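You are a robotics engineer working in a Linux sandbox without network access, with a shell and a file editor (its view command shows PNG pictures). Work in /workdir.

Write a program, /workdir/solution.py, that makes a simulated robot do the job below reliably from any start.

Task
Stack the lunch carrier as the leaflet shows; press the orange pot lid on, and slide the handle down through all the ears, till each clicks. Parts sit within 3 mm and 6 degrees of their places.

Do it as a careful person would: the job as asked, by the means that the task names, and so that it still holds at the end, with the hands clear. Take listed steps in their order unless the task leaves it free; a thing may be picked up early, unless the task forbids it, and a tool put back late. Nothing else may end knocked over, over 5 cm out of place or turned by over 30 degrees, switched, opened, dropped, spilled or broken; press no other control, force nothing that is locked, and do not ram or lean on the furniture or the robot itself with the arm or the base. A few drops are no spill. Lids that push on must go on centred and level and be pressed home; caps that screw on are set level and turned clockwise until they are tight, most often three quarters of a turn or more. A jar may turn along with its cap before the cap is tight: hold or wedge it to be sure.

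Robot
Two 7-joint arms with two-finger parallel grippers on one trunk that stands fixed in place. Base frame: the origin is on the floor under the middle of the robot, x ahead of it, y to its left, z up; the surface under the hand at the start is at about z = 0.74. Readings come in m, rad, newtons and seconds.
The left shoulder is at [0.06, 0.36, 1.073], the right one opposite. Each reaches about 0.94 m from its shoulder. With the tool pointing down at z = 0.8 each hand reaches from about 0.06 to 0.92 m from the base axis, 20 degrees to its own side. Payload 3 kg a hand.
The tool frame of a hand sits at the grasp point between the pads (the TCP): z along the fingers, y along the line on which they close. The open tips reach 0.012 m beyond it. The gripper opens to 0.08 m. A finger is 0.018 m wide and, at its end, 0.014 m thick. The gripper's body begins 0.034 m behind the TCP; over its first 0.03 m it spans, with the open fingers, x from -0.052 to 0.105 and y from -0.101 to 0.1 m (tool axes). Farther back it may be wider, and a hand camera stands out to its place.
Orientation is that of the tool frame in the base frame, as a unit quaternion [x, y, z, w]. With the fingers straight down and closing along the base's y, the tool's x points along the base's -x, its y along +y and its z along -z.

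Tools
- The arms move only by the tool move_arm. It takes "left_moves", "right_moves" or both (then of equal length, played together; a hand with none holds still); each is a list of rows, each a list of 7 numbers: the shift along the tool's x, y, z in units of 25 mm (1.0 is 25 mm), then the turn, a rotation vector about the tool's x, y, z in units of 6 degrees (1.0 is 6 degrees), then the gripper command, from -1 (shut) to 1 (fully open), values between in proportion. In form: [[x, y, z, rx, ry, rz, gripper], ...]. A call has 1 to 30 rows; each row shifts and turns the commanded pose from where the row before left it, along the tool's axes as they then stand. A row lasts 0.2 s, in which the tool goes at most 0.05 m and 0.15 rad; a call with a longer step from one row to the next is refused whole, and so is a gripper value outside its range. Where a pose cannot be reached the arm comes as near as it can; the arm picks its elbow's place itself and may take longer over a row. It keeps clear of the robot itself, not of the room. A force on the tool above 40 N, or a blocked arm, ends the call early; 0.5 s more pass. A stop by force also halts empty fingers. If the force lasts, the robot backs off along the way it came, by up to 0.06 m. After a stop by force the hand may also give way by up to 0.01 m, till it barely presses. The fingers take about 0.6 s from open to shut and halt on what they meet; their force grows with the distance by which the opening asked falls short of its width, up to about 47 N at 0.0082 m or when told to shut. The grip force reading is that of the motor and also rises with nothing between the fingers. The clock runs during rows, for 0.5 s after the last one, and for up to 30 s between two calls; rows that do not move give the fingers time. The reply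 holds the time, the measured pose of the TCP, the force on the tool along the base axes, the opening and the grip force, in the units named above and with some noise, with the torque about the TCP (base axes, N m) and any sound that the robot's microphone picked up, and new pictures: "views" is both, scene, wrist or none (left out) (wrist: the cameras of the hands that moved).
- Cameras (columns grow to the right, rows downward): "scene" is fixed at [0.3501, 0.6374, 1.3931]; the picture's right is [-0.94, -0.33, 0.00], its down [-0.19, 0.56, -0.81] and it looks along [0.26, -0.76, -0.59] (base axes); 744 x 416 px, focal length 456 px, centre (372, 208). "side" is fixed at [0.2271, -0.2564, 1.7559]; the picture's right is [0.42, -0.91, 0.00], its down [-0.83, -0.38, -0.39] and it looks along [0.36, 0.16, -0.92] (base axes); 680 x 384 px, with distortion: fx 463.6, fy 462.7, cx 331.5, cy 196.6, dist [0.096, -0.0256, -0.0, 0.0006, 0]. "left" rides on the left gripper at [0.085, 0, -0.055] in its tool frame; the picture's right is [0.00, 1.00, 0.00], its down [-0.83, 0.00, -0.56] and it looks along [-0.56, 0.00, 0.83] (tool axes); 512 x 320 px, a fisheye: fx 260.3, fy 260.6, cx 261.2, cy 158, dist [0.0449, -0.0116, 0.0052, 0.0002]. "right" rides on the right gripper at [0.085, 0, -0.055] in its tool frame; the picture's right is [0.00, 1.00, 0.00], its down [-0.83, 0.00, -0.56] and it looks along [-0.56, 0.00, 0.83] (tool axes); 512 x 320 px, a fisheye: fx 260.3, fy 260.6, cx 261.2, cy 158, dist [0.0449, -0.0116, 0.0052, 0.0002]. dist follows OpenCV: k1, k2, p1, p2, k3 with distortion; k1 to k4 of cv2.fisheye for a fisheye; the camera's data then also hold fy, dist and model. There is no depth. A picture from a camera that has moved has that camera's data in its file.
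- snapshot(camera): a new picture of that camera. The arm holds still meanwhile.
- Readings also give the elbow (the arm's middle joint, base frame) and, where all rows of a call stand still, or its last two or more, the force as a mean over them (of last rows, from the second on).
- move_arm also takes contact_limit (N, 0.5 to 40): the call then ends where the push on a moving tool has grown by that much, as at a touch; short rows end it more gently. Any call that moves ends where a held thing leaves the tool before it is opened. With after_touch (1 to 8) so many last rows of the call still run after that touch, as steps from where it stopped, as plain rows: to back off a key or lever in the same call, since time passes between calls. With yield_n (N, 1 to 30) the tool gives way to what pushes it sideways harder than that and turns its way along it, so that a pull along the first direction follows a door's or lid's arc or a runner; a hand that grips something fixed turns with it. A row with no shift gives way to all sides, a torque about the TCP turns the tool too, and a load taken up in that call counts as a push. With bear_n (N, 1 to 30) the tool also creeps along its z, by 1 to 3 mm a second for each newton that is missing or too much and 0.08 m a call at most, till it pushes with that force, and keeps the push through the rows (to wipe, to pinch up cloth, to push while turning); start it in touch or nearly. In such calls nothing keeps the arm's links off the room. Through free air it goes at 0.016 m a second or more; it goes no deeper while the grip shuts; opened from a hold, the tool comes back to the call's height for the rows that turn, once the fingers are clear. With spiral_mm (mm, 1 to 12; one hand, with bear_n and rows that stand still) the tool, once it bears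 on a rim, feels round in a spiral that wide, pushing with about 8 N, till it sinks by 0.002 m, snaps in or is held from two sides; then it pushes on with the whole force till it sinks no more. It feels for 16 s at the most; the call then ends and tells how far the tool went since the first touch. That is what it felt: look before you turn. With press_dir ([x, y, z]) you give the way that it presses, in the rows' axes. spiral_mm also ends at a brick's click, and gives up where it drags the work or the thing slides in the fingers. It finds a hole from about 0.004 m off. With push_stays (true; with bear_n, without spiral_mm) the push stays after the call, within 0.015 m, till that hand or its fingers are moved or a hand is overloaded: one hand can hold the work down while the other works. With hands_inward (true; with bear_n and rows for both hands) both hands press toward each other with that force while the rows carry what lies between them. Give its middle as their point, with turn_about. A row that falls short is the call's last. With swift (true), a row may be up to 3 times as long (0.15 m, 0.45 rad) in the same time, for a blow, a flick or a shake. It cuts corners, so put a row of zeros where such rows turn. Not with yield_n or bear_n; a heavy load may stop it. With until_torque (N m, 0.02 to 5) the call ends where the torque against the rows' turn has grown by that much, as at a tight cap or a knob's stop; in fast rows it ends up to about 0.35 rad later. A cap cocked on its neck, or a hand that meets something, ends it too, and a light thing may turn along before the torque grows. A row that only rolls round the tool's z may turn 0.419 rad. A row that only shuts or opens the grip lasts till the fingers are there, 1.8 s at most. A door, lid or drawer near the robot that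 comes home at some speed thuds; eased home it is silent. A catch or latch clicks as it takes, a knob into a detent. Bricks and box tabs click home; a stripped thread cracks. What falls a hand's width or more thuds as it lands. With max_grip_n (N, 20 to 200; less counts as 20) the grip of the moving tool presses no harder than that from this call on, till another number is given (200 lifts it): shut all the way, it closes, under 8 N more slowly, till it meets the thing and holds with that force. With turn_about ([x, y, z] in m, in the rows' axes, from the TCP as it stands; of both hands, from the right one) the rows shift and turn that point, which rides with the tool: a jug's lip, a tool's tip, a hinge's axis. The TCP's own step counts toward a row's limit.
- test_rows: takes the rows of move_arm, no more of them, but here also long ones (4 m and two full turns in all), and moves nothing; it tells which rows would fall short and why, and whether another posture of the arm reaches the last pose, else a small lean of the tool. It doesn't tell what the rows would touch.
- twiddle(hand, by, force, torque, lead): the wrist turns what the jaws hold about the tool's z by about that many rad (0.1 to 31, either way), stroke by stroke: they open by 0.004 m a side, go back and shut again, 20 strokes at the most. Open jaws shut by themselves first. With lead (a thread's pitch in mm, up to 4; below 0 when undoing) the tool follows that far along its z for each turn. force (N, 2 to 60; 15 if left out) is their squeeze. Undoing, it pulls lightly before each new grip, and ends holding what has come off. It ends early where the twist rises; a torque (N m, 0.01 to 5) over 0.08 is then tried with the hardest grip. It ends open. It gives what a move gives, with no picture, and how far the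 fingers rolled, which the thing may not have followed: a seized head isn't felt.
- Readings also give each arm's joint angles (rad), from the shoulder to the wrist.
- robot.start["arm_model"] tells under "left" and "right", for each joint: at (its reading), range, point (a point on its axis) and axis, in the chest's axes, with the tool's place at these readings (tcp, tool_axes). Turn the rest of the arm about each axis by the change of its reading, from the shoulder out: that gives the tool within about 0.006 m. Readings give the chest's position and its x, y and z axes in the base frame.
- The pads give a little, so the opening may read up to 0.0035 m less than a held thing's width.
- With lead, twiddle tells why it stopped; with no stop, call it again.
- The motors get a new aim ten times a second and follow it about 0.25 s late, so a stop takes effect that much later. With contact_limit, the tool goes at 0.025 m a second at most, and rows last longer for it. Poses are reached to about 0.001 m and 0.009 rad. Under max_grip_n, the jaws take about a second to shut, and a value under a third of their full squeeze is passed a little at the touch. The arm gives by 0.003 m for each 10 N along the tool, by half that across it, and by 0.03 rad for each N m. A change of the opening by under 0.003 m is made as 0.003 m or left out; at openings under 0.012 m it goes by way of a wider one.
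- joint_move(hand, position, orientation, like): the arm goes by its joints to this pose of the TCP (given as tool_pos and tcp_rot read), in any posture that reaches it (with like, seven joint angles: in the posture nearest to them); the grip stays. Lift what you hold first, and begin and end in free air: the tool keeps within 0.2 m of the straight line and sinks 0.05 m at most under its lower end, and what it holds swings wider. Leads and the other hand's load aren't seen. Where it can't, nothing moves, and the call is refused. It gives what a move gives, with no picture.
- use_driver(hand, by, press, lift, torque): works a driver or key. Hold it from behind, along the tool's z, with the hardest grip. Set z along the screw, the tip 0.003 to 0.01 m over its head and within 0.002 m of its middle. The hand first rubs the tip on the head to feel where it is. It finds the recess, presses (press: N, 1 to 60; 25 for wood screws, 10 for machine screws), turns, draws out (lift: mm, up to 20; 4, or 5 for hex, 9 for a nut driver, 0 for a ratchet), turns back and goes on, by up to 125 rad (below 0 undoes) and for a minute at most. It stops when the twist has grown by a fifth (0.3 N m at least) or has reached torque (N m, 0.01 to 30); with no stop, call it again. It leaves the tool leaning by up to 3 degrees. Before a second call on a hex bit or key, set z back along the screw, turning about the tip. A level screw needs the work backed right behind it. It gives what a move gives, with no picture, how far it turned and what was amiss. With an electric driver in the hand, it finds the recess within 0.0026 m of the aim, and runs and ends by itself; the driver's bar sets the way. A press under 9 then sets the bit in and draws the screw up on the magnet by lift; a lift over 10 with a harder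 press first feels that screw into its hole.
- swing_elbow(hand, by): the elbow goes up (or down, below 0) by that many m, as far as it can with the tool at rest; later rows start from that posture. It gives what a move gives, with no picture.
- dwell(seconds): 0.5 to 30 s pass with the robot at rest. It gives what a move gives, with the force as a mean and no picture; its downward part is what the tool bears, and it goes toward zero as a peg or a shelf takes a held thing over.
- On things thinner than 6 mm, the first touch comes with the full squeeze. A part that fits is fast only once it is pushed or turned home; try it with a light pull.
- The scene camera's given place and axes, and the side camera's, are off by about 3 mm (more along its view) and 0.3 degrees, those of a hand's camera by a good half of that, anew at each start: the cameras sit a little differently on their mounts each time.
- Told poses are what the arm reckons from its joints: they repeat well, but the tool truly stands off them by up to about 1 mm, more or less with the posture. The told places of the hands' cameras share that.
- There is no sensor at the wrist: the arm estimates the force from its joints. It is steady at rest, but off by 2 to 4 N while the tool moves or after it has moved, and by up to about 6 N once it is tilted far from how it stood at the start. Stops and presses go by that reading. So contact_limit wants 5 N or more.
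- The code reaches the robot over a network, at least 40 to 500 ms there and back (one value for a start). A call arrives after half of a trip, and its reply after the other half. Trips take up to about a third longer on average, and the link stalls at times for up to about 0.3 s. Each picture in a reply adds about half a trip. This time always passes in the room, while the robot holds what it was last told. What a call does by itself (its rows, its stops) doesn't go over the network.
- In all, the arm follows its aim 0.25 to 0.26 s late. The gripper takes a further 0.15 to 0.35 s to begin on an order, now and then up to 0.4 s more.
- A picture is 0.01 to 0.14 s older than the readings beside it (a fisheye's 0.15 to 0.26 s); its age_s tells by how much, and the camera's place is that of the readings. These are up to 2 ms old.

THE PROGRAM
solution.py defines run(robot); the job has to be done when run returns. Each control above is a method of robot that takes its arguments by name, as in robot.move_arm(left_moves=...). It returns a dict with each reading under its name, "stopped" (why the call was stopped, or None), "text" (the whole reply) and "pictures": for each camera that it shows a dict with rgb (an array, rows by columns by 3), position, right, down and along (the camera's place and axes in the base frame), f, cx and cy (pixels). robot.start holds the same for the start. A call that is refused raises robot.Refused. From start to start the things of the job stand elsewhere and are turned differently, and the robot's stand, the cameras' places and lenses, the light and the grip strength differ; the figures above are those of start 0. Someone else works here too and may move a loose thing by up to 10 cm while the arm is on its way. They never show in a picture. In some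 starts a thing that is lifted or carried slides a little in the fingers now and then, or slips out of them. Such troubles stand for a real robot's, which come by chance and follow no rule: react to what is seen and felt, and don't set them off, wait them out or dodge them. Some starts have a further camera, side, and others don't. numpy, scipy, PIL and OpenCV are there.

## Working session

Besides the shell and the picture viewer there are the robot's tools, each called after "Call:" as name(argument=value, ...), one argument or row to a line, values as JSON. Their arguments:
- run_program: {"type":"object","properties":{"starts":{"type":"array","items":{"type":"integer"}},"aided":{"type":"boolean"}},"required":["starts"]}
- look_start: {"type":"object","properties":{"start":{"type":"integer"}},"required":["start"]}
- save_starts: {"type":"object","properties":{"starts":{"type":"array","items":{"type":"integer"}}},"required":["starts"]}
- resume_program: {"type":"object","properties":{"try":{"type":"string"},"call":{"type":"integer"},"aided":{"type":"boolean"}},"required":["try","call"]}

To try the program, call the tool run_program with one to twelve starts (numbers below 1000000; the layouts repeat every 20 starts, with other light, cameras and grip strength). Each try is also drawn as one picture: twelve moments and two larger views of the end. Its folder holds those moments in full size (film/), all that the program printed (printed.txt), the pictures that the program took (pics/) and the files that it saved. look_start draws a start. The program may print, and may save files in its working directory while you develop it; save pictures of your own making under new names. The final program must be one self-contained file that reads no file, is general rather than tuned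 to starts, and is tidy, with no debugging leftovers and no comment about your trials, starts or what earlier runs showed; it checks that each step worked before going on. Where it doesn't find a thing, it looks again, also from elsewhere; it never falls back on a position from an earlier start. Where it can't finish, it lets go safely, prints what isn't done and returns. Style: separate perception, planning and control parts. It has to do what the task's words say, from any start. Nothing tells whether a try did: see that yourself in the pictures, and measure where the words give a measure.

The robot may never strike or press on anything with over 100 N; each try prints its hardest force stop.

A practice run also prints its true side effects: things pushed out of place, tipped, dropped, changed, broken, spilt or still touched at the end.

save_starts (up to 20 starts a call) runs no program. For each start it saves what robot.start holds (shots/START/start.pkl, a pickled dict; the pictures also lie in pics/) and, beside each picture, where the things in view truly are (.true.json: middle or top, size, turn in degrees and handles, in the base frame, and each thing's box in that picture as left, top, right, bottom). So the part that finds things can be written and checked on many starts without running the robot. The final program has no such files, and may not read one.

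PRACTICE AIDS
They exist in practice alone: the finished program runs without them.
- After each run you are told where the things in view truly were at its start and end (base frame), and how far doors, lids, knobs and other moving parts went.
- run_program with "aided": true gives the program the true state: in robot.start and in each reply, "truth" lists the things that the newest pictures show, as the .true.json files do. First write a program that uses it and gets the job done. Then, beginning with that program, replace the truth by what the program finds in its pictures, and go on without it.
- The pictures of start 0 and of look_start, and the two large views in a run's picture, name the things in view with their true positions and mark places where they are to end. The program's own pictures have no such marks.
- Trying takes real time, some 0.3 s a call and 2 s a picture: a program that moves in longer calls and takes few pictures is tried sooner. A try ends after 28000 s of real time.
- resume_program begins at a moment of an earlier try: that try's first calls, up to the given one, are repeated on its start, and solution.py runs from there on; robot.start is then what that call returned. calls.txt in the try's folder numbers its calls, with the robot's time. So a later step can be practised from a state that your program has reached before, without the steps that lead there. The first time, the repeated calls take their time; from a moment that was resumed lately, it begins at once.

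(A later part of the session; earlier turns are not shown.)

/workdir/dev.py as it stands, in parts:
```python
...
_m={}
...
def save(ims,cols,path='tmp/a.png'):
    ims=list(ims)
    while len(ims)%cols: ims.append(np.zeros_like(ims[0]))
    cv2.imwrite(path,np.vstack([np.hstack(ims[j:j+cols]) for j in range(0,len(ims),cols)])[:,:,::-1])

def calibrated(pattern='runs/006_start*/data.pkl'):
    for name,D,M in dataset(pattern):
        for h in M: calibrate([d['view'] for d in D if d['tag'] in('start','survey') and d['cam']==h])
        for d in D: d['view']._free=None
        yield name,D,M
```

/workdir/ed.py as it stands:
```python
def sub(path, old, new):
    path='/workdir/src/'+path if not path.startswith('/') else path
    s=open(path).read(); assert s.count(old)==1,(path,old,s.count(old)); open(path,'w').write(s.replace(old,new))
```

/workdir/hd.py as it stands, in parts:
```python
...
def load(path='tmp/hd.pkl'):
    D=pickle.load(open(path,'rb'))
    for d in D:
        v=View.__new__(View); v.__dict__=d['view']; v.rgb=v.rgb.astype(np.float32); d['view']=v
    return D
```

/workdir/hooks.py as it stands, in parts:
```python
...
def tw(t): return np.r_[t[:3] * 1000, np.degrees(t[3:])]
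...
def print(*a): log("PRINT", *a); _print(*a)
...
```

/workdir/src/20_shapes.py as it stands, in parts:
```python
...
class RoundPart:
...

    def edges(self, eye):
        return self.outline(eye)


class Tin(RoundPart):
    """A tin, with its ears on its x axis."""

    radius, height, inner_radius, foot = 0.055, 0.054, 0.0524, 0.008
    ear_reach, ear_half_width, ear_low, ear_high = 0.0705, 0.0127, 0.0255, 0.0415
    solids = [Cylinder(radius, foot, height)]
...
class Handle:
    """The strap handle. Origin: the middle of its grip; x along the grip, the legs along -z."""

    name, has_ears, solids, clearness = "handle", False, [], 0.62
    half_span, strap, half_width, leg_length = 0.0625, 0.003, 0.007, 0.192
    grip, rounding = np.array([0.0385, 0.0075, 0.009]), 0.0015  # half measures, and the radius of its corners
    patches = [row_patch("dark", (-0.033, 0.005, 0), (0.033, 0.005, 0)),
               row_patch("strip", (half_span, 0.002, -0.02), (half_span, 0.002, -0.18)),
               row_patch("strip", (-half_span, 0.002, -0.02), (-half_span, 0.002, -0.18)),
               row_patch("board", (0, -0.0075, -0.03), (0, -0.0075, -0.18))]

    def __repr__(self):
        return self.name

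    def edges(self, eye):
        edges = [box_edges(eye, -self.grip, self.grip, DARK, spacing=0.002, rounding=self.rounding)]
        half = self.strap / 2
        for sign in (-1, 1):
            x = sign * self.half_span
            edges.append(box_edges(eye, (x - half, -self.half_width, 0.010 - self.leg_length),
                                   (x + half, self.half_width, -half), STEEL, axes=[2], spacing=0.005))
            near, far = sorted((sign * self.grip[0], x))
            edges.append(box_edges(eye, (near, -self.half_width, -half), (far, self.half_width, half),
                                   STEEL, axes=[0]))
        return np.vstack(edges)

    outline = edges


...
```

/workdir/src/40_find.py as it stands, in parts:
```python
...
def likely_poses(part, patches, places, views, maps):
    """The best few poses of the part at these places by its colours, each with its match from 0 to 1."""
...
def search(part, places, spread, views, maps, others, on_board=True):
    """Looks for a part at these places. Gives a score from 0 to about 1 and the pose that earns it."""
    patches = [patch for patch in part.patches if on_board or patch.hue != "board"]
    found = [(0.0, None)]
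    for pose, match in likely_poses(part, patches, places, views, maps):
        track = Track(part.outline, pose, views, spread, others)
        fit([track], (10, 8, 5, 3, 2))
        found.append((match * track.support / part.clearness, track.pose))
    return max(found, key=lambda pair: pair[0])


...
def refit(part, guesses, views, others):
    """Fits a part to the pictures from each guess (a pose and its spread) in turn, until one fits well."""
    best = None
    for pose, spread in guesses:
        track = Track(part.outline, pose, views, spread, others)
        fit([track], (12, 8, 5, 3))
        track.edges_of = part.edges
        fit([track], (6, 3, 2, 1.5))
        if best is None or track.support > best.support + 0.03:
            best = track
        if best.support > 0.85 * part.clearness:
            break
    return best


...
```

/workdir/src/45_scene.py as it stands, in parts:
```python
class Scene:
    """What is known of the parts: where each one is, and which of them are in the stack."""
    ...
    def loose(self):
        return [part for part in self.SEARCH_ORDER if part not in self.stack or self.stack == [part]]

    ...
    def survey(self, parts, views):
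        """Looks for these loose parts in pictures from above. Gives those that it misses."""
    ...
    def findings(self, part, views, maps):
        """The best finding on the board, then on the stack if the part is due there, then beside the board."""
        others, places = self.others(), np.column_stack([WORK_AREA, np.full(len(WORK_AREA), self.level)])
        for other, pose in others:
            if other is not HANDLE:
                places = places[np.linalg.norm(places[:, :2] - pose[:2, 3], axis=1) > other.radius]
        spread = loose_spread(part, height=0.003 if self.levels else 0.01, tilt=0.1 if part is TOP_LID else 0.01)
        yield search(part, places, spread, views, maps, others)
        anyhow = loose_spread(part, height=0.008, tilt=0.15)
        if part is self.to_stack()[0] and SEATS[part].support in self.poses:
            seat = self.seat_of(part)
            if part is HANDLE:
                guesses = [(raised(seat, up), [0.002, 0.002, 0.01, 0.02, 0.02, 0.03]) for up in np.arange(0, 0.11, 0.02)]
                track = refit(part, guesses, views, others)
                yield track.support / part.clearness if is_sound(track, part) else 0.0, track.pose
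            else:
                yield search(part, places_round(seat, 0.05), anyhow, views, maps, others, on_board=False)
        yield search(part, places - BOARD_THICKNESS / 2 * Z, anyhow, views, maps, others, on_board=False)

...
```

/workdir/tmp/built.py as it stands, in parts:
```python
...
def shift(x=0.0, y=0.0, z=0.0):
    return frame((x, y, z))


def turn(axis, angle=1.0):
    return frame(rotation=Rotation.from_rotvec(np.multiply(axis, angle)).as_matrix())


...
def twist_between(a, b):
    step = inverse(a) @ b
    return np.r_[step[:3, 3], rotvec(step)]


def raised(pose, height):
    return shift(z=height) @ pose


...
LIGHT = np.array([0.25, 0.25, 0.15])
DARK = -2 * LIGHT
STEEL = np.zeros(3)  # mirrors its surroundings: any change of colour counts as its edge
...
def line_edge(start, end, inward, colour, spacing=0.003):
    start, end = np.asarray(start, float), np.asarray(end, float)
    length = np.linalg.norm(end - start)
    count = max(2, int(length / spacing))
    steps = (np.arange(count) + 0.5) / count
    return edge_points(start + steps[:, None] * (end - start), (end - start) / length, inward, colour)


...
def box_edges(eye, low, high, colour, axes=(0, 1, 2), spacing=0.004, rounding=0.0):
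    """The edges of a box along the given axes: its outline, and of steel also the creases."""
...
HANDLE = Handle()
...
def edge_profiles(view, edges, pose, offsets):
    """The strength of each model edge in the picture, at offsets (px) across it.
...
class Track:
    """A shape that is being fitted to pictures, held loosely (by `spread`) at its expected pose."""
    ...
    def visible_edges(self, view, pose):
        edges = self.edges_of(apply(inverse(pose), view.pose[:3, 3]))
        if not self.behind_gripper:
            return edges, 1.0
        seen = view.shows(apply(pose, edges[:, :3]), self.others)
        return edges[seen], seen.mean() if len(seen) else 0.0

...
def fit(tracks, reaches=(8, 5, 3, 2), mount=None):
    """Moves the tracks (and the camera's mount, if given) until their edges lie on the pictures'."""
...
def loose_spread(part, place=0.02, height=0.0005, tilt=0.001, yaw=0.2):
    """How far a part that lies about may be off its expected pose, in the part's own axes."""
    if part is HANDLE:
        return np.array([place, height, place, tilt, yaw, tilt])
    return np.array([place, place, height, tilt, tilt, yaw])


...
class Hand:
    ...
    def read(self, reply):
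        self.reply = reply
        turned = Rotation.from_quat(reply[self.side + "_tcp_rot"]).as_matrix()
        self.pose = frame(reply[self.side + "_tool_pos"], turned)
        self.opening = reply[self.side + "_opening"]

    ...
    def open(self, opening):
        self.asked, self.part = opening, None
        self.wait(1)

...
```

```bash
cd /workdir && cat hooks.py build.sh ed.py rp.py hd.py t22.py show.py dev.py
```

```text
# ---- dev hooks ----
import pickle, sys, traceback
np.set_printoptions(precision=1, suppress=True, linewidth=200)
LOG = []
def log(*a): LOG.append(" ".join(str(x) for x in a))
class Recorder:
    def __init__(s, robot): s.robot = robot; s.start = robot.start; s.Refused = robot.Refused; s.calls = []
    def __getattr__(s, name):
        def call(**k):
            r = getattr(s.robot, name)(**k)
            s.calls.append((name, k, {**r, "pictures": {c: {a: b for a, b in p.items() if a != "rgb"} for c, p in r.get("pictures", {}).items()}}))
            heard = [l for l in r["text"].splitlines() if "heard" in l]
            if r.get("stopped") or heard: log("   #%d" % len(s.calls), str(r.get("stopped"))[:70], *heard)
            return r
        return call
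REC = [None]
def ncall(): return len(REC[0].calls)
def _wrap(cls, name, after=None, before=None):
    f = getattr(cls, name)
    def g(*a, **k):
        if before: before(*a)
        r = f(*a, **k)
        if after: after(r, *a)
        return r
    setattr(cls, name, g)
def tw(t): return np.r_[t[:3] * 1000, np.degrees(t[3:])]
TRACKS = []
_refit = refit
def refit(part, guesses, views, *a):
    t = _refit(part, guesses, views, *a); TRACKS.append((ncall(), part, t, views[-1].load))
    k = [i for i, g in enumerate(guesses) if g[0] is t.expected]
    log("     fit #%d" % ncall(), part, "sup %.2f sh %.2f" % (t.support, t.share), "g", k, "d", tw(twist_between(guesses[0][0], t.pose)), "z %.1f" % (t.pose[2, 3] * 1000)); return t
_search = search
def search(part, places, *a, **k):
    r = _search(part, places, *a, **k)
    if r[0] < 0.7 or k: log("     search", part, "%.2f" % r[0], k, None if r[1] is None else r[1][:3, 3] * 1000)
    return r
for _n in ("survey", "ready_base", "add", "take", "set_down", "put_in_stack", "press_home", "slide_in", "free_hands", "look_at_stack"):
    _wrap(Job, _n, before=lambda s, *a, n=_n: log("#%d" % ncall(), n, *[getattr(x, "side", x) for x in a if isinstance(x, (Hand, RoundPart, Handle))]))
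def _off(s, pose):
    b = s.scene.poses[CREAM_TIN]; return np.r_[(pose - b)[:2, 3] * 1000, np.degrees(wrap(yaw_of(pose) - yaw_of(b), np.pi))]
_wrap(Job, "is_seated", lambda r, s, part, pose: log("   seated?", part, r, tw(twist_between(s.scene.seat_of(part, pose), pose)), "from base", _off(s, pose)))
_wrap(Hand, "feel_down", lambda r, s, t, *a: log("   feel #%d" % ncall(), r, tw(twist_between(t, s.pose)), "F", s.reply[s.side + "_ft_force"], "z %.1f" % (s.pose[2, 3] * 1000)))
_wrap(Hand, "shut", lambda r, s, *a: log("   shut", s.opening, s.reply[s.side + "_grasp_force"]))
_wrap(Scene, "survey", lambda r, s, *a: log("   found level %.1f" % (s.level * 1000), "missing", r))
_wrap(Planner, "route", lambda r, s, part, goal: log("   route", part, "%.1f" % r.cost, r.side, "last" if r.last else "halt", "lean %.0f" % np.degrees(r.grasp.lean), r.goal[:3, 3] * 1000))
_wrap(Scene, "measure_placed", lambda r, s, part, *a: r is None and log("   placed: none"))
_wrap(Scene, "move_stack", before=lambda s, a, b: (flat_distance(a, b) > 0.0015 or abs(wrap(yaw_of(a) - yaw_of(b))) > 0.025) and log("   stack moved", tw(twist_between(a, b))))
_print = print
def print(*a): log("PRINT", *a); _print(*a)
_run = run
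def run(robot):
    REC[0] = rec = Recorder(robot)
    try: _run(rec)
    except Exception as e:
        log(traceback.format_exc()); _print("EXC", repr(e), "at call", ncall())
    if type(robot).__name__ != "Replay":
        open("log.txt", "w").write("\n".join(LOG) + "\n"); pickle.dump((robot.start, rec.calls), open("rec.pkl", "wb"))
#!/bin/sh
cd /workdir; if [ "$1" = final ]; then cat src/*.py > solution.py; else cat src/*.py hooks.py $1 > solution.py; fi; python -c "import solution"
def sub(path, old, new):
    path='/workdir/src/'+path if not path.startswith('/') else path
    s=open(path).read(); assert s.count(old)==1,(path,old,s.count(old)); open(path,'w').write(s.replace(old,new))
"""helpers: pictures of a recorded run"""
from dev import *
import os
def load_run(name):
    st,calls=pickle.load(open(f'/workdir/runs/{name}/rec.pkl','rb'))
    files={h:sorted(glob.glob(f'/workdir/runs/{name}/pics/*_{h}.png')) for h in('left','right','scene','side')}
    idx={h:(1 if files[h] and os.path.basename(files[h][0]).startswith('000') else 0) for h in files}
    for _,k,r in calls:
        for h,p in r.get('pictures',{}).items():
            p['file']=files[h][idx[h]]; idx[h]+=1
    return st,calls
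def rgb(p): return cv2.imread(p['file'])[:,:,::-1].copy()
def pic(calls,k):
    h,p=next(iter(calls[k-1][2]['pictures'].items())); return h,dict(p,rgb=rgb(p))
def crops(name,ks,box=(156,60,366,300),scale=2,cols=4,gain=1.0,gamma=1.0):
    st,calls=load_run(name); ims=[]
    for k in ks:
        im=pic(calls,k)[1]['rgb'][box[1]:box[3],box[0]:box[2]]
        im=np.clip(255*(im/255.)**gamma*gain,0,255).astype(np.uint8)
        im=np.ascontiguousarray(cv2.resize(im,None,fx=scale,fy=scale,interpolation=cv2.INTER_CUBIC)); cv2.putText(im,str(k),(4,16),0,0.5,(255,255,0)); ims.append(im)
    save(ims,cols)
def views_of(name):
    st,calls=load_run(name); M={}; IT={}; V={}
    for h in('left','right'):
        IT[h]=inverse(tool_of(st,h))@camera_pose(st['pictures'][h]); M[h]=np.zeros(6)
    def view(k):
        h,p=pic(calls,k); r=calls[k-1][2]
        return View(p,np.array(r[h+'_tool_pos']),IT[h],M[h],r[h+'_opening'])
    ks=[k+1 for k,c in enumerate(calls) if c[2].get('pictures')][:4]
    vs=[view(k) for k in ks]; calibrate(vs[0::2]); calibrate(vs[1::2])
    return calls,view
def truth(calls,k): return {NAMES[t['name']]:t for t in calls[k-1][2]['truth'] if t['name'] in NAMES}
def tw(t): return np.r_[t[:3]*1000,np.degrees(t[3:])]
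"""collect handle pictures with truth from runs"""
from rp import *
def collect(names):
    out=[]
    for name in names:
        calls,view=views_of(name); log=open(f'runs/{name}/log.txt').read()
        ks=sorted({int(k) for k in re.findall(r'fit #(\d+) handle',log)})
        seen=0
        for k in ks:
            r=calls[k-1][2]
            if 'right' not in r.get('pictures',{}): continue
            t=truth(calls,k).get(HANDLE)
            if not t: continue
            c=np.array(t['centre']); held=r['right_opening']<0.005
            if t['tilt']>80 and c[2]<0.765: kind='lying'; T=upright([c[0],c[1],0.7595],deg(t['yaw']))@turn(X,np.pi/2)@shift(z=0.0915)
            elif t['tilt']<5 and held: kind='held'; T=upright(c+0.0915*Z,deg(t['yaw'])); seen+=1
            else: continue
            if kind=='lying' and r['right_tool_pos'][2]>0.9 or seen>4 and kind=='held': continue
            tp=truth(calls,k); v=view(k); v.free
            out.append(dict(name=name,k=k,kind=kind,T=T,view=v))
    return out
if __name__=='__main__':
    names=sorted(os.path.basename(p) for pat in sys.argv[1:] for p in glob.glob('runs/'+pat))
    D=collect(names); print(len(D),sum(d['kind']=='held' for d in D))
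    pickle.dump([dict(d,view={k:(v.astype(np.float16) if k=='rgb' else v) for k,v in d['view'].__dict__.items()}) for d in D],open('tmp/hd.pkl','wb'))
def load(path='tmp/hd.pkl'):
    D=pickle.load(open(path,'rb'))
    for d in D:
        v=View.__new__(View); v.__dict__=d['view']; v.rgb=v.rgb.astype(np.float32); d['view']=v
    return D
from hd import *
import time
D=load(); rng=np.random.default_rng(0)
H=HANDLE
def edges2(eye,steel=True,gripc=DARK):
    edges=[box_edges(eye,-H.grip,H.grip,gripc,spacing=0.002,rounding=H.rounding)]
    half=H.strap/2; y=np.sign(eye[1])*H.half_width
    for sign in (-1,1):
        x=sign*H.half_span
        for side in (-1,1):
            edges.append(line_edge((x+side*half,y,0.010-H.leg_length),(x+side*half,y,-half),-side*X,LIGHT,0.004))
            edges.append(line_edge((sign*H.grip[0],y,side*half),(x,y,side*half),-side*Z,LIGHT,0.001))
    return np.vstack(edges)
def evidence(edges_of,pose,view):
    e=Track(edges_of,pose,[view],None).visible_edges(view,pose)[0]
    s=edge_profiles(view,e,pose,np.array([-0.7,0,0.7]))[0].max(1); return np.mean(s/(abs(s)+3*EDGE_LEVEL))
def run(edges_of,start,view,spread,zs,xs):
    t=Track(edges_of,start,[view],spread); fit([t],(8,5,3)); base=t.pose@shift(z=-twist_between(start,t.pose)[2]); R=[]
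    for z in zs:
        for x in xs:
            t=Track(edges_of,base@shift(x=x,z=z),[view],spread); fit([t],(6,4,2,1.5)); R.append((t.support,evidence(edges_of,t.pose,view),t.pose))
    return R
for kind in ('lying','held'):
  for nm,E in (('old',H.edges),('signed',edges2)):
    rng=np.random.default_rng(0); err={0:[],1:[]}; sup=[]; t0=time.time(); n=0
    for d in [d for d in D if d['kind']==kind][::2]:
        if kind=='lying': start=d['T']@shift(rng.uniform(-.004,.004),0,rng.uniform(-.02,.01))@turn(Y,rng.normal()*0.015); spread=loose_spread(H,tilt=0.005); xs=(-.003,0,.003)
        else: start=d['T']@shift(0,rng.uniform(-.002,.002),rng.uniform(-.015,.015)); spread=[.001,.003,.003,.05,.005,.005]; xs=(0,)
        R=run(E,start,d['view'],spread,np.arange(-.024,.025,.004),xs); n+=1
        for m in (0,1):
            R.sort(key=lambda r:-r[m]); e=tw(twist_between(d['T'],R[0][2])); err[m].append(e)
            if m==0:
                wrong=[r[0] for r in R if abs(twist_between(d['T'],r[2])[2])>0.004]; sup.append((R[0][0],max(wrong or [0])))
    for m in (0,1): e=np.array(err[m]); print(kind,nm,'by',['support','evidence'][m],'mean',e.mean(0),'max',abs(e).max(0),'bad',(abs(e[:,:3]).max(1)>2.5).sum(),'/',n)
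    sup=np.array(sup); print('   best support min/mean',sup[:,0].min().round(2),sup[:,0].mean().round(2),'wrong max',sup[:,1].max().round(2),'min margin',(sup[:,0]-sup[:,1]).min().round(2),f'{(time.time()-t0)/n:.1f}s')
import sys,pickle,numpy as np
np.set_printoptions(precision=4,suppress=True,linewidth=200)
name,a,b=sys.argv[1],int(sys.argv[2]),int(sys.argv[3]); want=sys.argv[4:] 
st,calls=pickle.load(open(f'/workdir/runs/{name}/rec.pkl','rb'))
for k in range(a,min(b,len(calls))+1):
    n,kw,r=calls[k-1]; h='left' if 'left_moves' in kw or kw.get('hand')=='left' else 'right'
    rows=kw.get(h+'_moves',[]); t=r['text']
    notes=[l[:150] for l in t.splitlines() if 'heard' in l or 'reach' in l or 'stopped' in l]
    tr=[(x['name'][:6],x['centre'],x.get('yaw'),x.get('tilt')) for x in r.get('truth',[]) if any(x['name'].startswith(w) for w in want)] if r.get('pictures') else ''
    print(k,h[0],len(rows),{a:b for a,b in kw.items() if not a.endswith('moves')} or '',np.array(r.get(h+'_tool_pos')),r.get(h+'_ft_force'),r.get(h+'_opening'),*notes,tr)
import glob,pickle,types,sys
_m={}
exec(compile(''.join(open(f).read() for f in sorted(glob.glob('/workdir/src/*.py'))),'/workdir/tmp/built.py','exec'),_m)
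open('/workdir/tmp/built.py','w').write(''.join(open(f).read() for f in sorted(glob.glob('/workdir/src/*.py'))))
globals().update({k:v for k,v in _m.items() if not k.startswith('__')})
np.set_printoptions(precision=2,suppress=True,linewidth=170)
PARTS=[CREAM_TIN]+list(SEATS)
NAMES={'cream rice tin':CREAM_TIN,'green vegetable tin':GREEN_TIN,'red tempeh tin':RED_TIN,'yellow inner lid':INNER_LID,'cream top lid':TOP_LID,'sambal pot':POT,'orange pot lid':POT_LID,'strap handle':HANDLE}
def true_poses(T):
    out={}
    for n,t in T.items():
        if n not in NAMES: continue
        p=NAMES[n]; c=np.array(t['centre'])
        if p is HANDLE: out[p]=upright([c[0],c[1],0.7595],deg(t['yaw']))@turn(X,np.pi/2)@shift(z=0.0915)
        else:
            if t['tilt']>2: continue
            out[p]=upright([c[0],c[1],t['foot_top_z'][0]],deg(t['yaw']))
    return out
def tool_of(r,h): return frame(r[h+'_tool_pos'],Rotation.from_quat(r[h+'_tcp_rot']).as_matrix())
def dataset(pattern='runs/006_start*/data.pkl'):
    for f in sorted(glob.glob(pattern)):
        D=[d for d in pickle.load(open(f,'rb')) if d['cam'] in('left','right')]; M={'left':np.zeros(6),'right':np.zeros(6)}
        IT={d['cam']:inverse(tool_of(d['read'],d['cam']))@camera_pose(d['pic']) for d in D if d['tag']=='start'}
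        for d in D:
            d['it']=IT[d['cam']]; IT[d['cam']][:3,3]=(0.085,0,-0.055); d['view']=View(d['pic'],(camera_pose(d['pic'])@inverse(IT[d['cam']]))[:3,3],IT[d['cam']],M[d['cam']],d['read'][d['cam']+'_opening']); d['poses']=true_poses(d['truth'])
        yield f.split('/')[1],D,M
def draw(view,tracks,scale=2,mask=True):
    im=cv2.resize(np.clip(view.rgb,0,255).astype(np.uint8),None,fx=scale,fy=scale,interpolation=cv2.INTER_CUBIC)
    if mask:
        m=cv2.resize(view.free.astype(np.uint8),None,fx=scale,fy=scale,interpolation=cv2.INTER_NEAREST); im[cv2.Canny((m*255).astype(np.uint8),50,100)>0]=(0,120,255)
    for t in tracks:
        e,_=t.visible_edges(view,t.pose)
        if len(e):
            for u in (view.pixels(apply(t.pose,e[:,:3]))+0.5)*scale-0.5: cv2.circle(im,tuple(int(round(k*16)) for k in u),12,(255,0,255),-1,cv2.LINE_AA,4)
    return im[::-1,::-1]
def save(ims,cols,path='tmp/a.png'):
    ims=list(ims)
    while len(ims)%cols: ims.append(np.zeros_like(ims[0]))
    cv2.imwrite(path,np.vstack([np.hstack(ims[j:j+cols]) for j in range(0,len(ims),cols)])[:,:,::-1])

def calibrated(pattern='runs/006_start*/data.pkl'):
    for name,D,M in dataset(pattern):
        for h in M: calibrate([d['view'] for d in D if d['tag'] in('start','survey') and d['cam']==h])
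        for d in D: d['view']._free=None
        yield name,D,M
```

```bash
cd /workdir && python - <<'E'
import re
s=open('t22.py').read()
s=s.replace("    s=edge_profiles(view,e,pose","    if len(e)==0: return -1\n    s=edge_profiles(view,e,pose")
open('t22.py','w').write(s)
E
time python t22.py
```

```text
lying old by support mean [-0.62 -0.22 -1.14 -0.04 -0.07  0.08] max [ 4.39  1.76 37.96  0.59  1.49  0.34] bad 4 / 30
lying old by evidence mean [-0.7  -0.33 -1.18 -0.06 -0.06  0.1 ] max [ 4.39  2.15 37.96  0.6   1.49  0.34] bad 4 / 30
   best support min/mean 0.0 0.76 wrong max 0.71 min margin 0.0 1.1s
lying signed by support mean [-0.33 -0.07 -1.02  0.07 -0.07 -0.01] max [ 4.39  0.59 37.96  0.36  1.49  0.29] bad 1 / 30
lying signed by evidence mean [-0.33 -0.07 -1.02  0.07 -0.07 -0.01] max [ 4.39  0.59 37.96  0.36  1.49  0.29] bad 1 / 30
   best support min/mean 0.0 0.78 wrong max 0.58 min margin 0.0 0.9s
held old by support mean [-0.6   0.02 -0.03 -0.28 -0.16 -0.03] max [2.14 1.49 0.9  0.94 0.5  0.53] bad 0 / 17
held old by evidence mean [-0.7   0.03 -0.03 -0.31 -0.16 -0.03] max [2.97 1.49 0.9  0.94 0.49 0.53] bad 1 / 17
   best support min/mean 0.72 0.78 wrong max 0.59 min margin 0.15 0.3s
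held signed by support mean [-0.26 -0.1  -0.12  0.47 -0.19 -0.09] max [2.76 1.66 1.09 2.15 0.48 0.43] bad 2 / 17
held signed by evidence mean [-0.27 -0.09 -0.11  0.46 -0.19 -0.09] max [2.76 1.66 1.06 2.15 0.48 0.43] bad 2 / 17
   best support min/mean 0.59 0.67 wrong max 0.55 min margin 0.17 0.3s
real	1m11.657s
user	1m11.648s
sys	0m0.173s
```

```bash
cd /workdir && cat > t23.py <<'E'
from hd import *
D=load()
L=[d for d in D if d['kind']=='lying']; Hh=[d for d in D if d['kind']=='held']
print([(d['name'][-7:],d['k']) for d in L])
ims=[]
for d in [x for x in L if '49' in x['name']][:2]+[x for x in Hh if '49' in x['name']][:2]:
    v=d['view']; t=Track(HANDLE.edges,d['T'],[v],None)
    im=np.clip(255*(v.rgb/255.)**0.7,0,255).astype(np.uint8); ims.append(cv2.resize(im,None,fx=1.6,fy=1.6,interpolation=cv2.INTER_CUBIC))
save(ims,2)
E
python t23.py
```

```text
[('_start0', 272), ('_start0', 274), ('_start0', 297), ('_start0', 299), ('_start0', 322), ('_start0', 340), ('_start0', 342), ('_start3', 202), ('_start3', 204), ('_start5', 232), ('_start5', 234), ('start41', 158), ('start41', 160), ('start42', 217), ('start42', 219), ('start42', 243), ('start42', 245), ('start42', 268), ('start42', 270), ('start44', 281), ('start44', 283), ('start44', 308), ('start44', 310), ('start44', 323), ('start44', 326), ('start44', 328), ('start46', 187), ('start46', 189), ('start47', 268), ('start47', 270), ('start47', 293), ('start47', 295), ('start48', 176), ('start48', 178), ('start49', 189), ('start49', 191), ('start49', 209), ('start49', 211), ('start49', 275), ('start49', 327), ('start49', 413), ('start50', 190), ('start50', 192), ('start51', 188), ('start51', 190), ('start52', 172), ('start52', 174), ('start53', 220), ('start53', 222), ('start53', 246), ('start53', 248), ('start53', 271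), ('start53', 273), ('start53', 354), ('start53', 356), ('start54', 220), ('start54', 222), ('start54', 246), ('start54', 248)]
```

View /workdir/tmp/a.png

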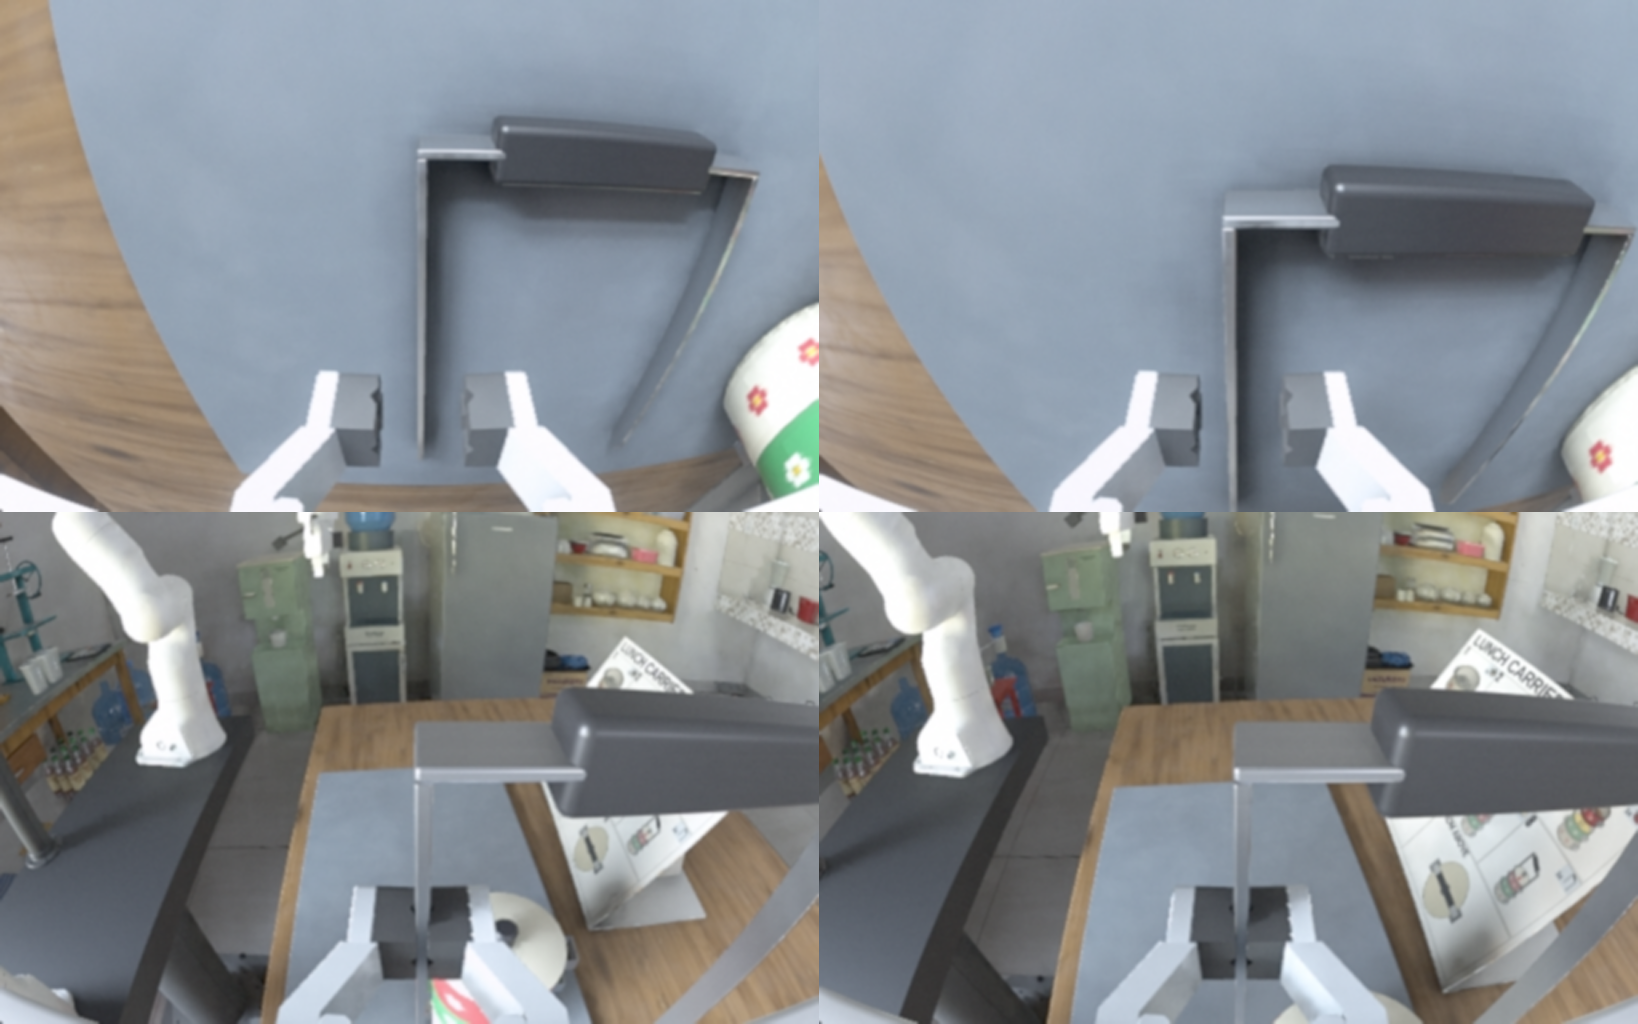

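```bash
cd /workdir && cat > t22.py <<'E'
from hd import *
import time
D=load(); H=HANDLE
D=[d for d in D if Track(H.edges,d['T'],[d['view']],None).visible_edges(d['view'],d['T'])[1]>0.2]
def model(far,gripc=DARK,leg=0.004,top=0.001):
  def edges2(eye):
    edges=[box_edges(eye,-H.grip,H.grip,gripc,spacing=0.002,rounding=H.rounding)]
    half=H.strap/2; y=np.sign(eye[1])*H.half_width
    for sign in (-1,1):
        x=sign*H.half_span
        for side in (-1,1):
            edges.append(line_edge((x+side*half,y,0.010-H.leg_length),(x+side*half,y,-half),-side*X,LIGHT,leg))
            edges.append(line_edge((sign*H.grip[0],y,side*half),(x,y,side*half),-side*Z,LIGHT,top))
        if far:
            s=np.sign(eye[0]-x); edges.append(line_edge((x+s*half,-y,0.010-H.leg_length),(x+s*half,-y,-half),-s*X,STEEL,leg))
            s=np.sign(eye[2]); edges.append(line_edge((sign*H.grip[0],-y,s*half),(x,-y,s*half),-s*Z,STEEL,top))
    return np.vstack(edges)
  return edges2
def run(edges_of,start,view,spread,zs,xs):
    R=[]
    for z in zs:
        for x in xs:
            t=Track(edges_of,start@shift(x=x,z=z),[view],spread); fit([t],(12,8,5,3)); fit([t],(6,3,2,1.5)); R.append((t.support,t.pose))
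    return R
for kind in ('lying','held'):
  for nm,E in (('old',H.edges),('signed',model(0)),('combo',model(1))):
    rng=np.random.default_rng(0); err=[]; sup=[]; t0=time.time(); n=0
    for d in [d for d in D if d['kind']==kind][::1 if kind=='held' else 2]:
        if kind=='lying': start=d['T']@shift(rng.uniform(-.004,.004),0,rng.uniform(-.02,.01))@turn(Y,rng.normal()*0.015); spread=loose_spread(H,tilt=0.005); xs=(0,)
        else: start=d['T']@shift(0,rng.uniform(-.002,.002),rng.uniform(-.015,.015)); spread=[.0001,.003,.003,.05,.001,.001]; xs=(0,)
        R=run(E,start,d['view'],spread,np.arange(-.024,.025,.006),xs); n+=1
        R.sort(key=lambda r:-r[0]); err.append(tw(twist_between(d['T'],R[0][1])))
        wrong=[r[0] for r in R if abs(twist_between(d['T'],r[1])[2])>0.004]; sup.append((R[0][0],max(wrong or [0]),len(R)-len(wrong)))
    e=np.array(err); print(kind,nm,'mean',e.mean(0),'sd',e.std(0),'max',abs(e).max(0),'bad',(abs(e[:,:3]).max(1)>2.5).sum(),'/',n)
    sup=np.array(sup); print('   best support min/mean',sup[:,0].min().round(2),sup[:,0].mean().round(2),'wrong max',sup[:,1].max().round(2),'min margin',(sup[:,0]-sup[:,1]).min().round(2),'hits',sup[:,2].min(),sup[:,2].mean().round(1),f'{(time.time()-t0)/n:.1f}s')
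E
time python t22.py
```

```text
lying old mean [-0.87 -0.28  0.1  -0.12 -0.11  0.1 ] sd [1.24 0.57 0.53 0.24 0.31 0.14] max [3.32 1.52 1.29 0.64 0.73 0.39] bad 6 / 29
   best support min/mean 0.62 0.77 wrong max 0.71 min margin 0.0 hits 2.0 2.5 0.4s
lying signed mean [-0.19 -0.05  0.27  0.05 -0.12 -0.01] sd [0.58 0.27 0.56 0.11 0.29 0.11] max [1.43 0.48 1.37 0.27 0.67 0.21] bad 0 / 29
   best support min/mean 0.58 0.8 wrong max 0.58 min margin 0.16 hits 2.0 2.6 0.3s
lying combo mean [-0.18 -0.07  0.24  0.04 -0.12  0.  ] sd [0.56 0.26 0.55 0.13 0.3  0.11] max [1.44 0.5  1.33 0.23 0.71 0.22] bad 0 / 29
   best support min/mean 0.56 0.76 wrong max 0.62 min margin 0.08 hits 2.0 2.5 0.4s
held old mean [ 0.   -0.2   0.17 -0.01 -0.01 -0.01] sd [0.02 0.88 0.46 0.41 0.01 0.01] max [0.03 2.24 1.17 1.04 0.03 0.02] bad 0 / 34
   best support min/mean 0.71 0.77 wrong max 0.59 min margin 0.14 hits 1.0 2.2 0.3s
held signed mean [ 0.   -0.4   0.02  0.84 -0.01 -0.01] sd [0.01 0.91 0.5  1.12 0.02 0.01] max [0.03 2.33 0.98 3.05 0.04 0.04] bad 0 / 34
   best support min/mean 0.46 0.66 wrong max 0.5 min margin 0.16 hits 1.0 2.2 0.3s
held combo mean [ 0.01 -0.29  0.17  0.   -0.02 -0.02] sd [0.02 0.89 0.48 0.42 0.02 0.02] max [0.04 2.37 1.07 1.11 0.06 0.04] bad 0 / 34
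   best support min/mean 0.5 0.66 wrong max 0.55 min margin 0.13 hits 1.0 2.1 0.4s
real	1m3.800s
user	1m3.727s
sys	0m0.167s
```

```bash
cd /workdir && sed -i "s/for nm,E in (('old',H.edges),('signed',model(0)),('combo',model(1))):/for nm,E in (('c6',model(1,leg=0.006)),('c8',model(1,leg=0.008,top=0.0015)),('c6b',model(1,leg=0.006,top=0.0007))):/" t22.py && time python t22.py; cat t18.py
```

```text
lying c6 mean [-0.19 -0.06  0.24  0.04 -0.13  0.01] sd [0.56 0.22 0.55 0.12 0.29 0.1 ] max [1.43 0.46 1.3  0.23 0.71 0.2 ] bad 0 / 29
   best support min/mean 0.56 0.76 wrong max 0.57 min margin 0.11 hits 2.0 2.5 0.5s
lying c8 mean [-0.2  -0.01  0.25  0.02 -0.14  0.02] sd [0.57 0.2  0.55 0.12 0.29 0.08] max [1.43 0.38 1.32 0.22 0.71 0.18] bad 0 / 29
   best support min/mean 0.55 0.75 wrong max 0.57 min margin 0.12 hits 2.0 2.5 0.4s
lying c6b mean [-0.19 -0.08  0.25  0.06 -0.13  0.  ] sd [0.56 0.23 0.54 0.13 0.29 0.1 ] max [1.44 0.49 1.28 0.28 0.71 0.2 ] bad 0 / 29
   best support min/mean 0.55 0.75 wrong max 0.53 min margin 0.15 hits 2.0 2.6 0.5s
held c6 mean [ 0.   -0.26  0.18 -0.01 -0.02 -0.02] sd [0.01 0.91 0.47 0.44 0.02 0.02] max [0.04 2.25 1.07 1.18 0.06 0.04] bad 0 / 34
   best support min/mean 0.5 0.68 wrong max 0.53 min margin 0.15 hits 1.0 2.0 0.4s
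held c8 mean [ 0.   -0.24  0.16 -0.03 -0.02 -0.01] sd [0.01 0.9  0.46 0.43 0.02 0.01] max [0.02 2.31 1.07 1.15 0.04 0.03] bad 0 / 34
   best support min/mean 0.57 0.69 wrong max 0.53 min margin 0.15 hits 1.0 2.0 0.4s
held c6b mean [ 0.   -0.31  0.2   0.02 -0.03 -0.02] sd [0.01 0.98 0.5  0.49 0.02 0.02] max [0.03 2.38 1.1  1.22 0.06 0.05] bad 0 / 34
   best support min/mean 0.49 0.68 wrong max 0.52 min margin 0.15 hits 1.0 2.0 0.4s
from dev import *
import time
for name,D,M in calibrated():
    S=[d for d in D if d['tag']=='survey']; V=[d['view'] for d in S]; sc=Scene(); t0=time.time()
    miss=sc.survey(V); b=np.array(S[0]['truth']['grey work board']['centre'][:2])
    print(name,miss,round(sc.level*1000,1),(sc.board[:,0].min(0)-b)*1000,(sc.board[:,0].max(0)-b)*1000,np.array([np.linalg.norm((sc.poses[p]-T)[:3,3])*1000 for p,T in S[0]['poses'].items()]),f'{time.time()-t0:.0f}s',flush=True)
real	1m20.913s
user	1m20.766s
sys	0m0.216s
```

```bash
cd /workdir && cp -r src tmp/src_020 && python - <<'E'
from ed import sub
sub('20_shapes.py','''    def edges(self, eye):
        return self.outline(eye)


class Tin''','''    def edges(self, eye):
        return self.outline(eye)

    def look_alikes(self, pose):
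        """The poses near this one that a fit may mistake for each other."""
        return [pose]


class Tin''')
sub('20_shapes.py','"handle", False, [], 0.62','"handle", False, [], 0.72')
sub('20_shapes.py','''        edges = [box_edges(eye, -self.grip, self.grip, DARK, spacing=0.002, rounding=self.rounding)]
        half = self.strap / 2
        for sign in (-1, 1):
            x = sign * self.half_span
            edges.append(box_edges(eye, (x - half, -self.half_width, 0.010 - self.leg_length),
                                   (x + half, self.half_width, -half), STEEL, axes=[2], spacing=0.005))
            near, far = sorted((sign * self.grip[0], x))
            edges.append(box_edges(eye, (near, -self.half_width, -half), (far, self.half_width, half),
                                   STEEL, axes=[0]))
        return np.vstack(edges)

    outline = edges
''','''        """The outline of the grip, both edges of the strap's bright narrow face, and its far edge."""
        edges = [box_edges(eye, -self.grip, self.grip, DARK, spacing=0.002, rounding=self.rounding)]
        half, front = self.strap / 2, np.sign(eye[1]) * self.half_width * Y
        for sign in (-1, 1):
            corner = sign * self.half_span * X
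            leg = np.array([corner + (0.010 - self.leg_length) * Z, corner - half * Z])
            shoulder = np.array([sign * self.grip[0] * X, corner])
            for ends, across, spacing in ((leg, X, 0.007), (shoulder, Z, 0.001)):
                seen = np.sign((eye - corner) @ across) * across
                for out, face, colour in ((across, front, LIGHT), (-across, front, LIGHT), (seen, -front, STEEL)):
                    edges.append(line_edge(*(ends + half * out + face), -out, colour, spacing))
        return np.vstack(edges)

    outline = edges

    def look_alikes(self, pose):
        """The legs do not tell how far the handle lies along them, and the grip's shadow is as dark as the grip."""
        return [pose @ shift(z=along) for along in np.arange(-0.024, 0.025, 0.006)]
''')
sub('40_find.py','''    best = None
    for pose, spread in guesses:
        track = Track(part.outline, pose, views, spread, others)
        fit([track], (12, 8, 5, 3))
        track.edges_of = part.edges
        fit([track], (6, 3, 2, 1.5))
        if best''','''    def fitted(pose, spread):
        track = Track(part.outline, pose, views, spread, others)
        fit([track], (12, 8, 5, 3))
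        track.edges_of = part.edges
        fit([track], (6, 3, 2, 1.5))
        return track

    best = None
    for guess, spread in guesses:
        track = max((fitted(pose, spread) for pose in part.look_alikes(guess)), key=lambda track: track.support)
        if best''')
sub('40_find.py','''    found = [(0.0, None)]
    for pose, match in likely_poses(part, patches, places, views, maps):
        track = Track(part.outline, pose, views, spread, others)
        fit([track], (10, 8, 5, 3, 2))
        found.append((match * track.support / part.clearness, track.pose))
''','''    found = [(0.0, None)]
    for guess, match in likely_poses(part, patches, places, views, maps):
        for pose in part.look_alikes(guess):
            track = Track(part.outline, pose, views, spread, others)
            fit([track], (10, 8, 5, 3, 2))
            found.append((match * track.support / part.clearness, track.pose))
''')
sub('45_scene.py','''                guesses = [(raised(seat, up), [0.002, 0.002, 0.01, 0.02, 0.02, 0.03]) for up in np.arange(0, 0.11, 0.02)]
''','''                guesses = [(raised(seat, up), [0.002, 0.002, 0.005, 0.02, 0.02, 0.03]) for up in (0.02, 0.07, 0.11)]
''')
E
grep -n "box_edges" src/*.py
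cat > t18.py <<'E'
from dev import *
import dev,time
LOG=[]
_s=dev._m['search']
def search(part,*a,**k):
    t0=time.time(); r=_s(part,*a,**k)
    if part is HANDLE: LOG.append((round(r[0],2),round(time.time()-t0,1)))
    return r
dev._m['search']=search
for name,D,M in calibrated():
    S=[d for d in D if d['tag']=='survey']; V=[d['view'] for d in S]; sc=Scene(); t0=time.time(); LOG.clear()
    miss=sc.survey(sc.loose(),V)
    print(name,miss,round(sc.level*1000,1),np.array([np.linalg.norm((sc.poses[p]-T)[:3,3])*1000 for p,T in S[0]['poses'].items()]),LOG,f'{time.time()-t0:.0f}s',flush=True)
E
time python t18.py
```

```text
src/20_shapes.py:48:def box_edges(eye, low, high, colour, axes=(0, 1, 2), spacing=0.004, rounding=0.0):
src/20_shapes.py:162:            ears.append(box_edges(eye, low, high, STEEL))
src/20_shapes.py:231:        edges = [box_edges(eye, -self.grip, self.grip, DARK, spacing=0.002, rounding=self.rounding)]
006_start20 [] 751.4 [1.65 1.12 2.65 1.67 2.06 2.24 1.49 1.44] [(np.float64(0.85), 11.5)] 23s
006_start21 [] 752.9 [2.9  1.45 2.45 2.45 3.   1.93 1.86 1.55] [(np.float64(0.87), 15.1)] 27s
006_start22 [] 752.2 [1.28 1.56 2.02 1.64 2.03 1.87 1.91 4.18] [(np.float64(0.59), 10.1), (np.float64(0.58), 8.7)] 30s
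006_start23 [] 750.9 [1.48 2.77 1.89 3.6  1.84 2.31 2.4 ] [(np.float64(0.74), 11.9)] 22s
006_start24 [] 756.3 [4.47 5.79 8.63 4.85 5.75 2.39 2.76 3.71] [(np.float64(0.72), 17.6)] 27s
006_start25 [] 752.8 [2.52 2.59 2.49 3.09 3.57 2.77 1.91 0.66] [(np.float64(0.78), 21.4)] 31s
006_start26 [] 752.5 [1.97 1.79 2.2  1.7  2.72 2.63 1.27 1.53] [(np.float64(0.84), 12.5)] 22s
006_start27 [] 751.4 [2.51 1.8  0.58 3.34 3.5  0.84 3.9  4.51] [(np.float64(0.76), 12.3)] 21s
006_start28 [] 752.9 [1.15 2.69 1.9  0.67 2.14 1.46 0.75 1.99] [(np.float64(0.89), 11.2)] 22s
006_start29 [] 751.9 [2.43 1.72 0.74 0.48 2.11 1.4  2.06 1.52] [(np.float64(0.63), 11.6)] 21s
006_start32 [] 753.7 [2.74 2.41 2.08 2.63 2.11 3.79 3.87 3.  ] [(np.float64(0.54), 14.5), (np.float64(0.62), 11.9)] 38s
006_start34 [] 755.9 [3.52 4.72 4.52 3.13 4.33 2.21 1.22 3.85] [(np.float64(0.67), 12.0)] 24s
real	5m10.271s
user	5m5.188s
sys	0m4.986s
```

```bash
cd /workdir && cat > t24.py <<'E'
from dev import *
import dev,time
_l=dev._m['likely_poses']; TR={}
def likely(part,*a,**k):
    r=_l(part,*a,**k)
    if part in TR:
        d=[np.linalg.norm((p-TR[part])[:2,3]) for p,_ in r]; i=int(np.argmin(d)) if d else -1
        if part is HANDLE or i>0: print('  ',part,i,round(d[i]*1000),np.array([m for _,m in r]))
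    return r[:max(1,i+1)] if part in TR else r
dev._m['likely_poses']=likely
for name,D,M in calibrated():
    S=[d for d in D if d['tag']=='survey']; V=[d['view'] for d in S]; sc=Scene(); TR.clear(); TR.update(S[0]['poses']); print(name)
    miss=sc.survey(sc.loose(),V)
E
time python t24.py
```

```text
006_start20
   handle 0 9 [0.92 0.86 0.77 0.7  0.66 0.66 0.64 0.64]
006_start21
   handle 2 7 [0.97 0.93 0.92 0.83 0.83 0.73 0.73 0.72]
006_start22
   handle 0 5 [0.91 0.88 0.85 0.76 0.71 0.68 0.66 0.65]
   handle 0 12 [0.89 0.86 0.85 0.64 0.63 0.62 0.62 0.62]
006_start23
   handle 1 2 [0.96 0.96 0.91 0.8  0.79 0.76 0.75 0.74]
006_start24
   handle 0 10 [0.97 0.93 0.92 0.86 0.82 0.75 0.71 0.66]
006_start25
   handle 1 8 [0.93 0.85 0.82 0.81 0.76 0.73 0.72 0.71]
006_start26
   handle 2 8 [0.96 0.93 0.92 0.89 0.8  0.78 0.77 0.75]
006_start27
   handle 0 8 [0.97 0.91 0.88 0.85 0.85 0.79 0.7  0.69]
006_start28
   handle 0 8 [0.97 0.87 0.85 0.84 0.76 0.74 0.73 0.64]
006_start29
   handle 1 4 [0.93 0.93 0.89 0.82 0.77 0.75 0.71 0.7 ]
006_start32
   handle 1 13 [0.96 0.92 0.87 0.79 0.78 0.75 0.74 0.73]
   handle 1 8 [0.96 0.94 0.87 0.76 0.74 0.74 0.73 0.72]
006_start34
   handle 0 2 [0.95 0.91 0.77 0.72 0.69 0.66 0.65 0.65]
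real	2m58.866s
user	2m54.275s
sys	0m4.492s
```

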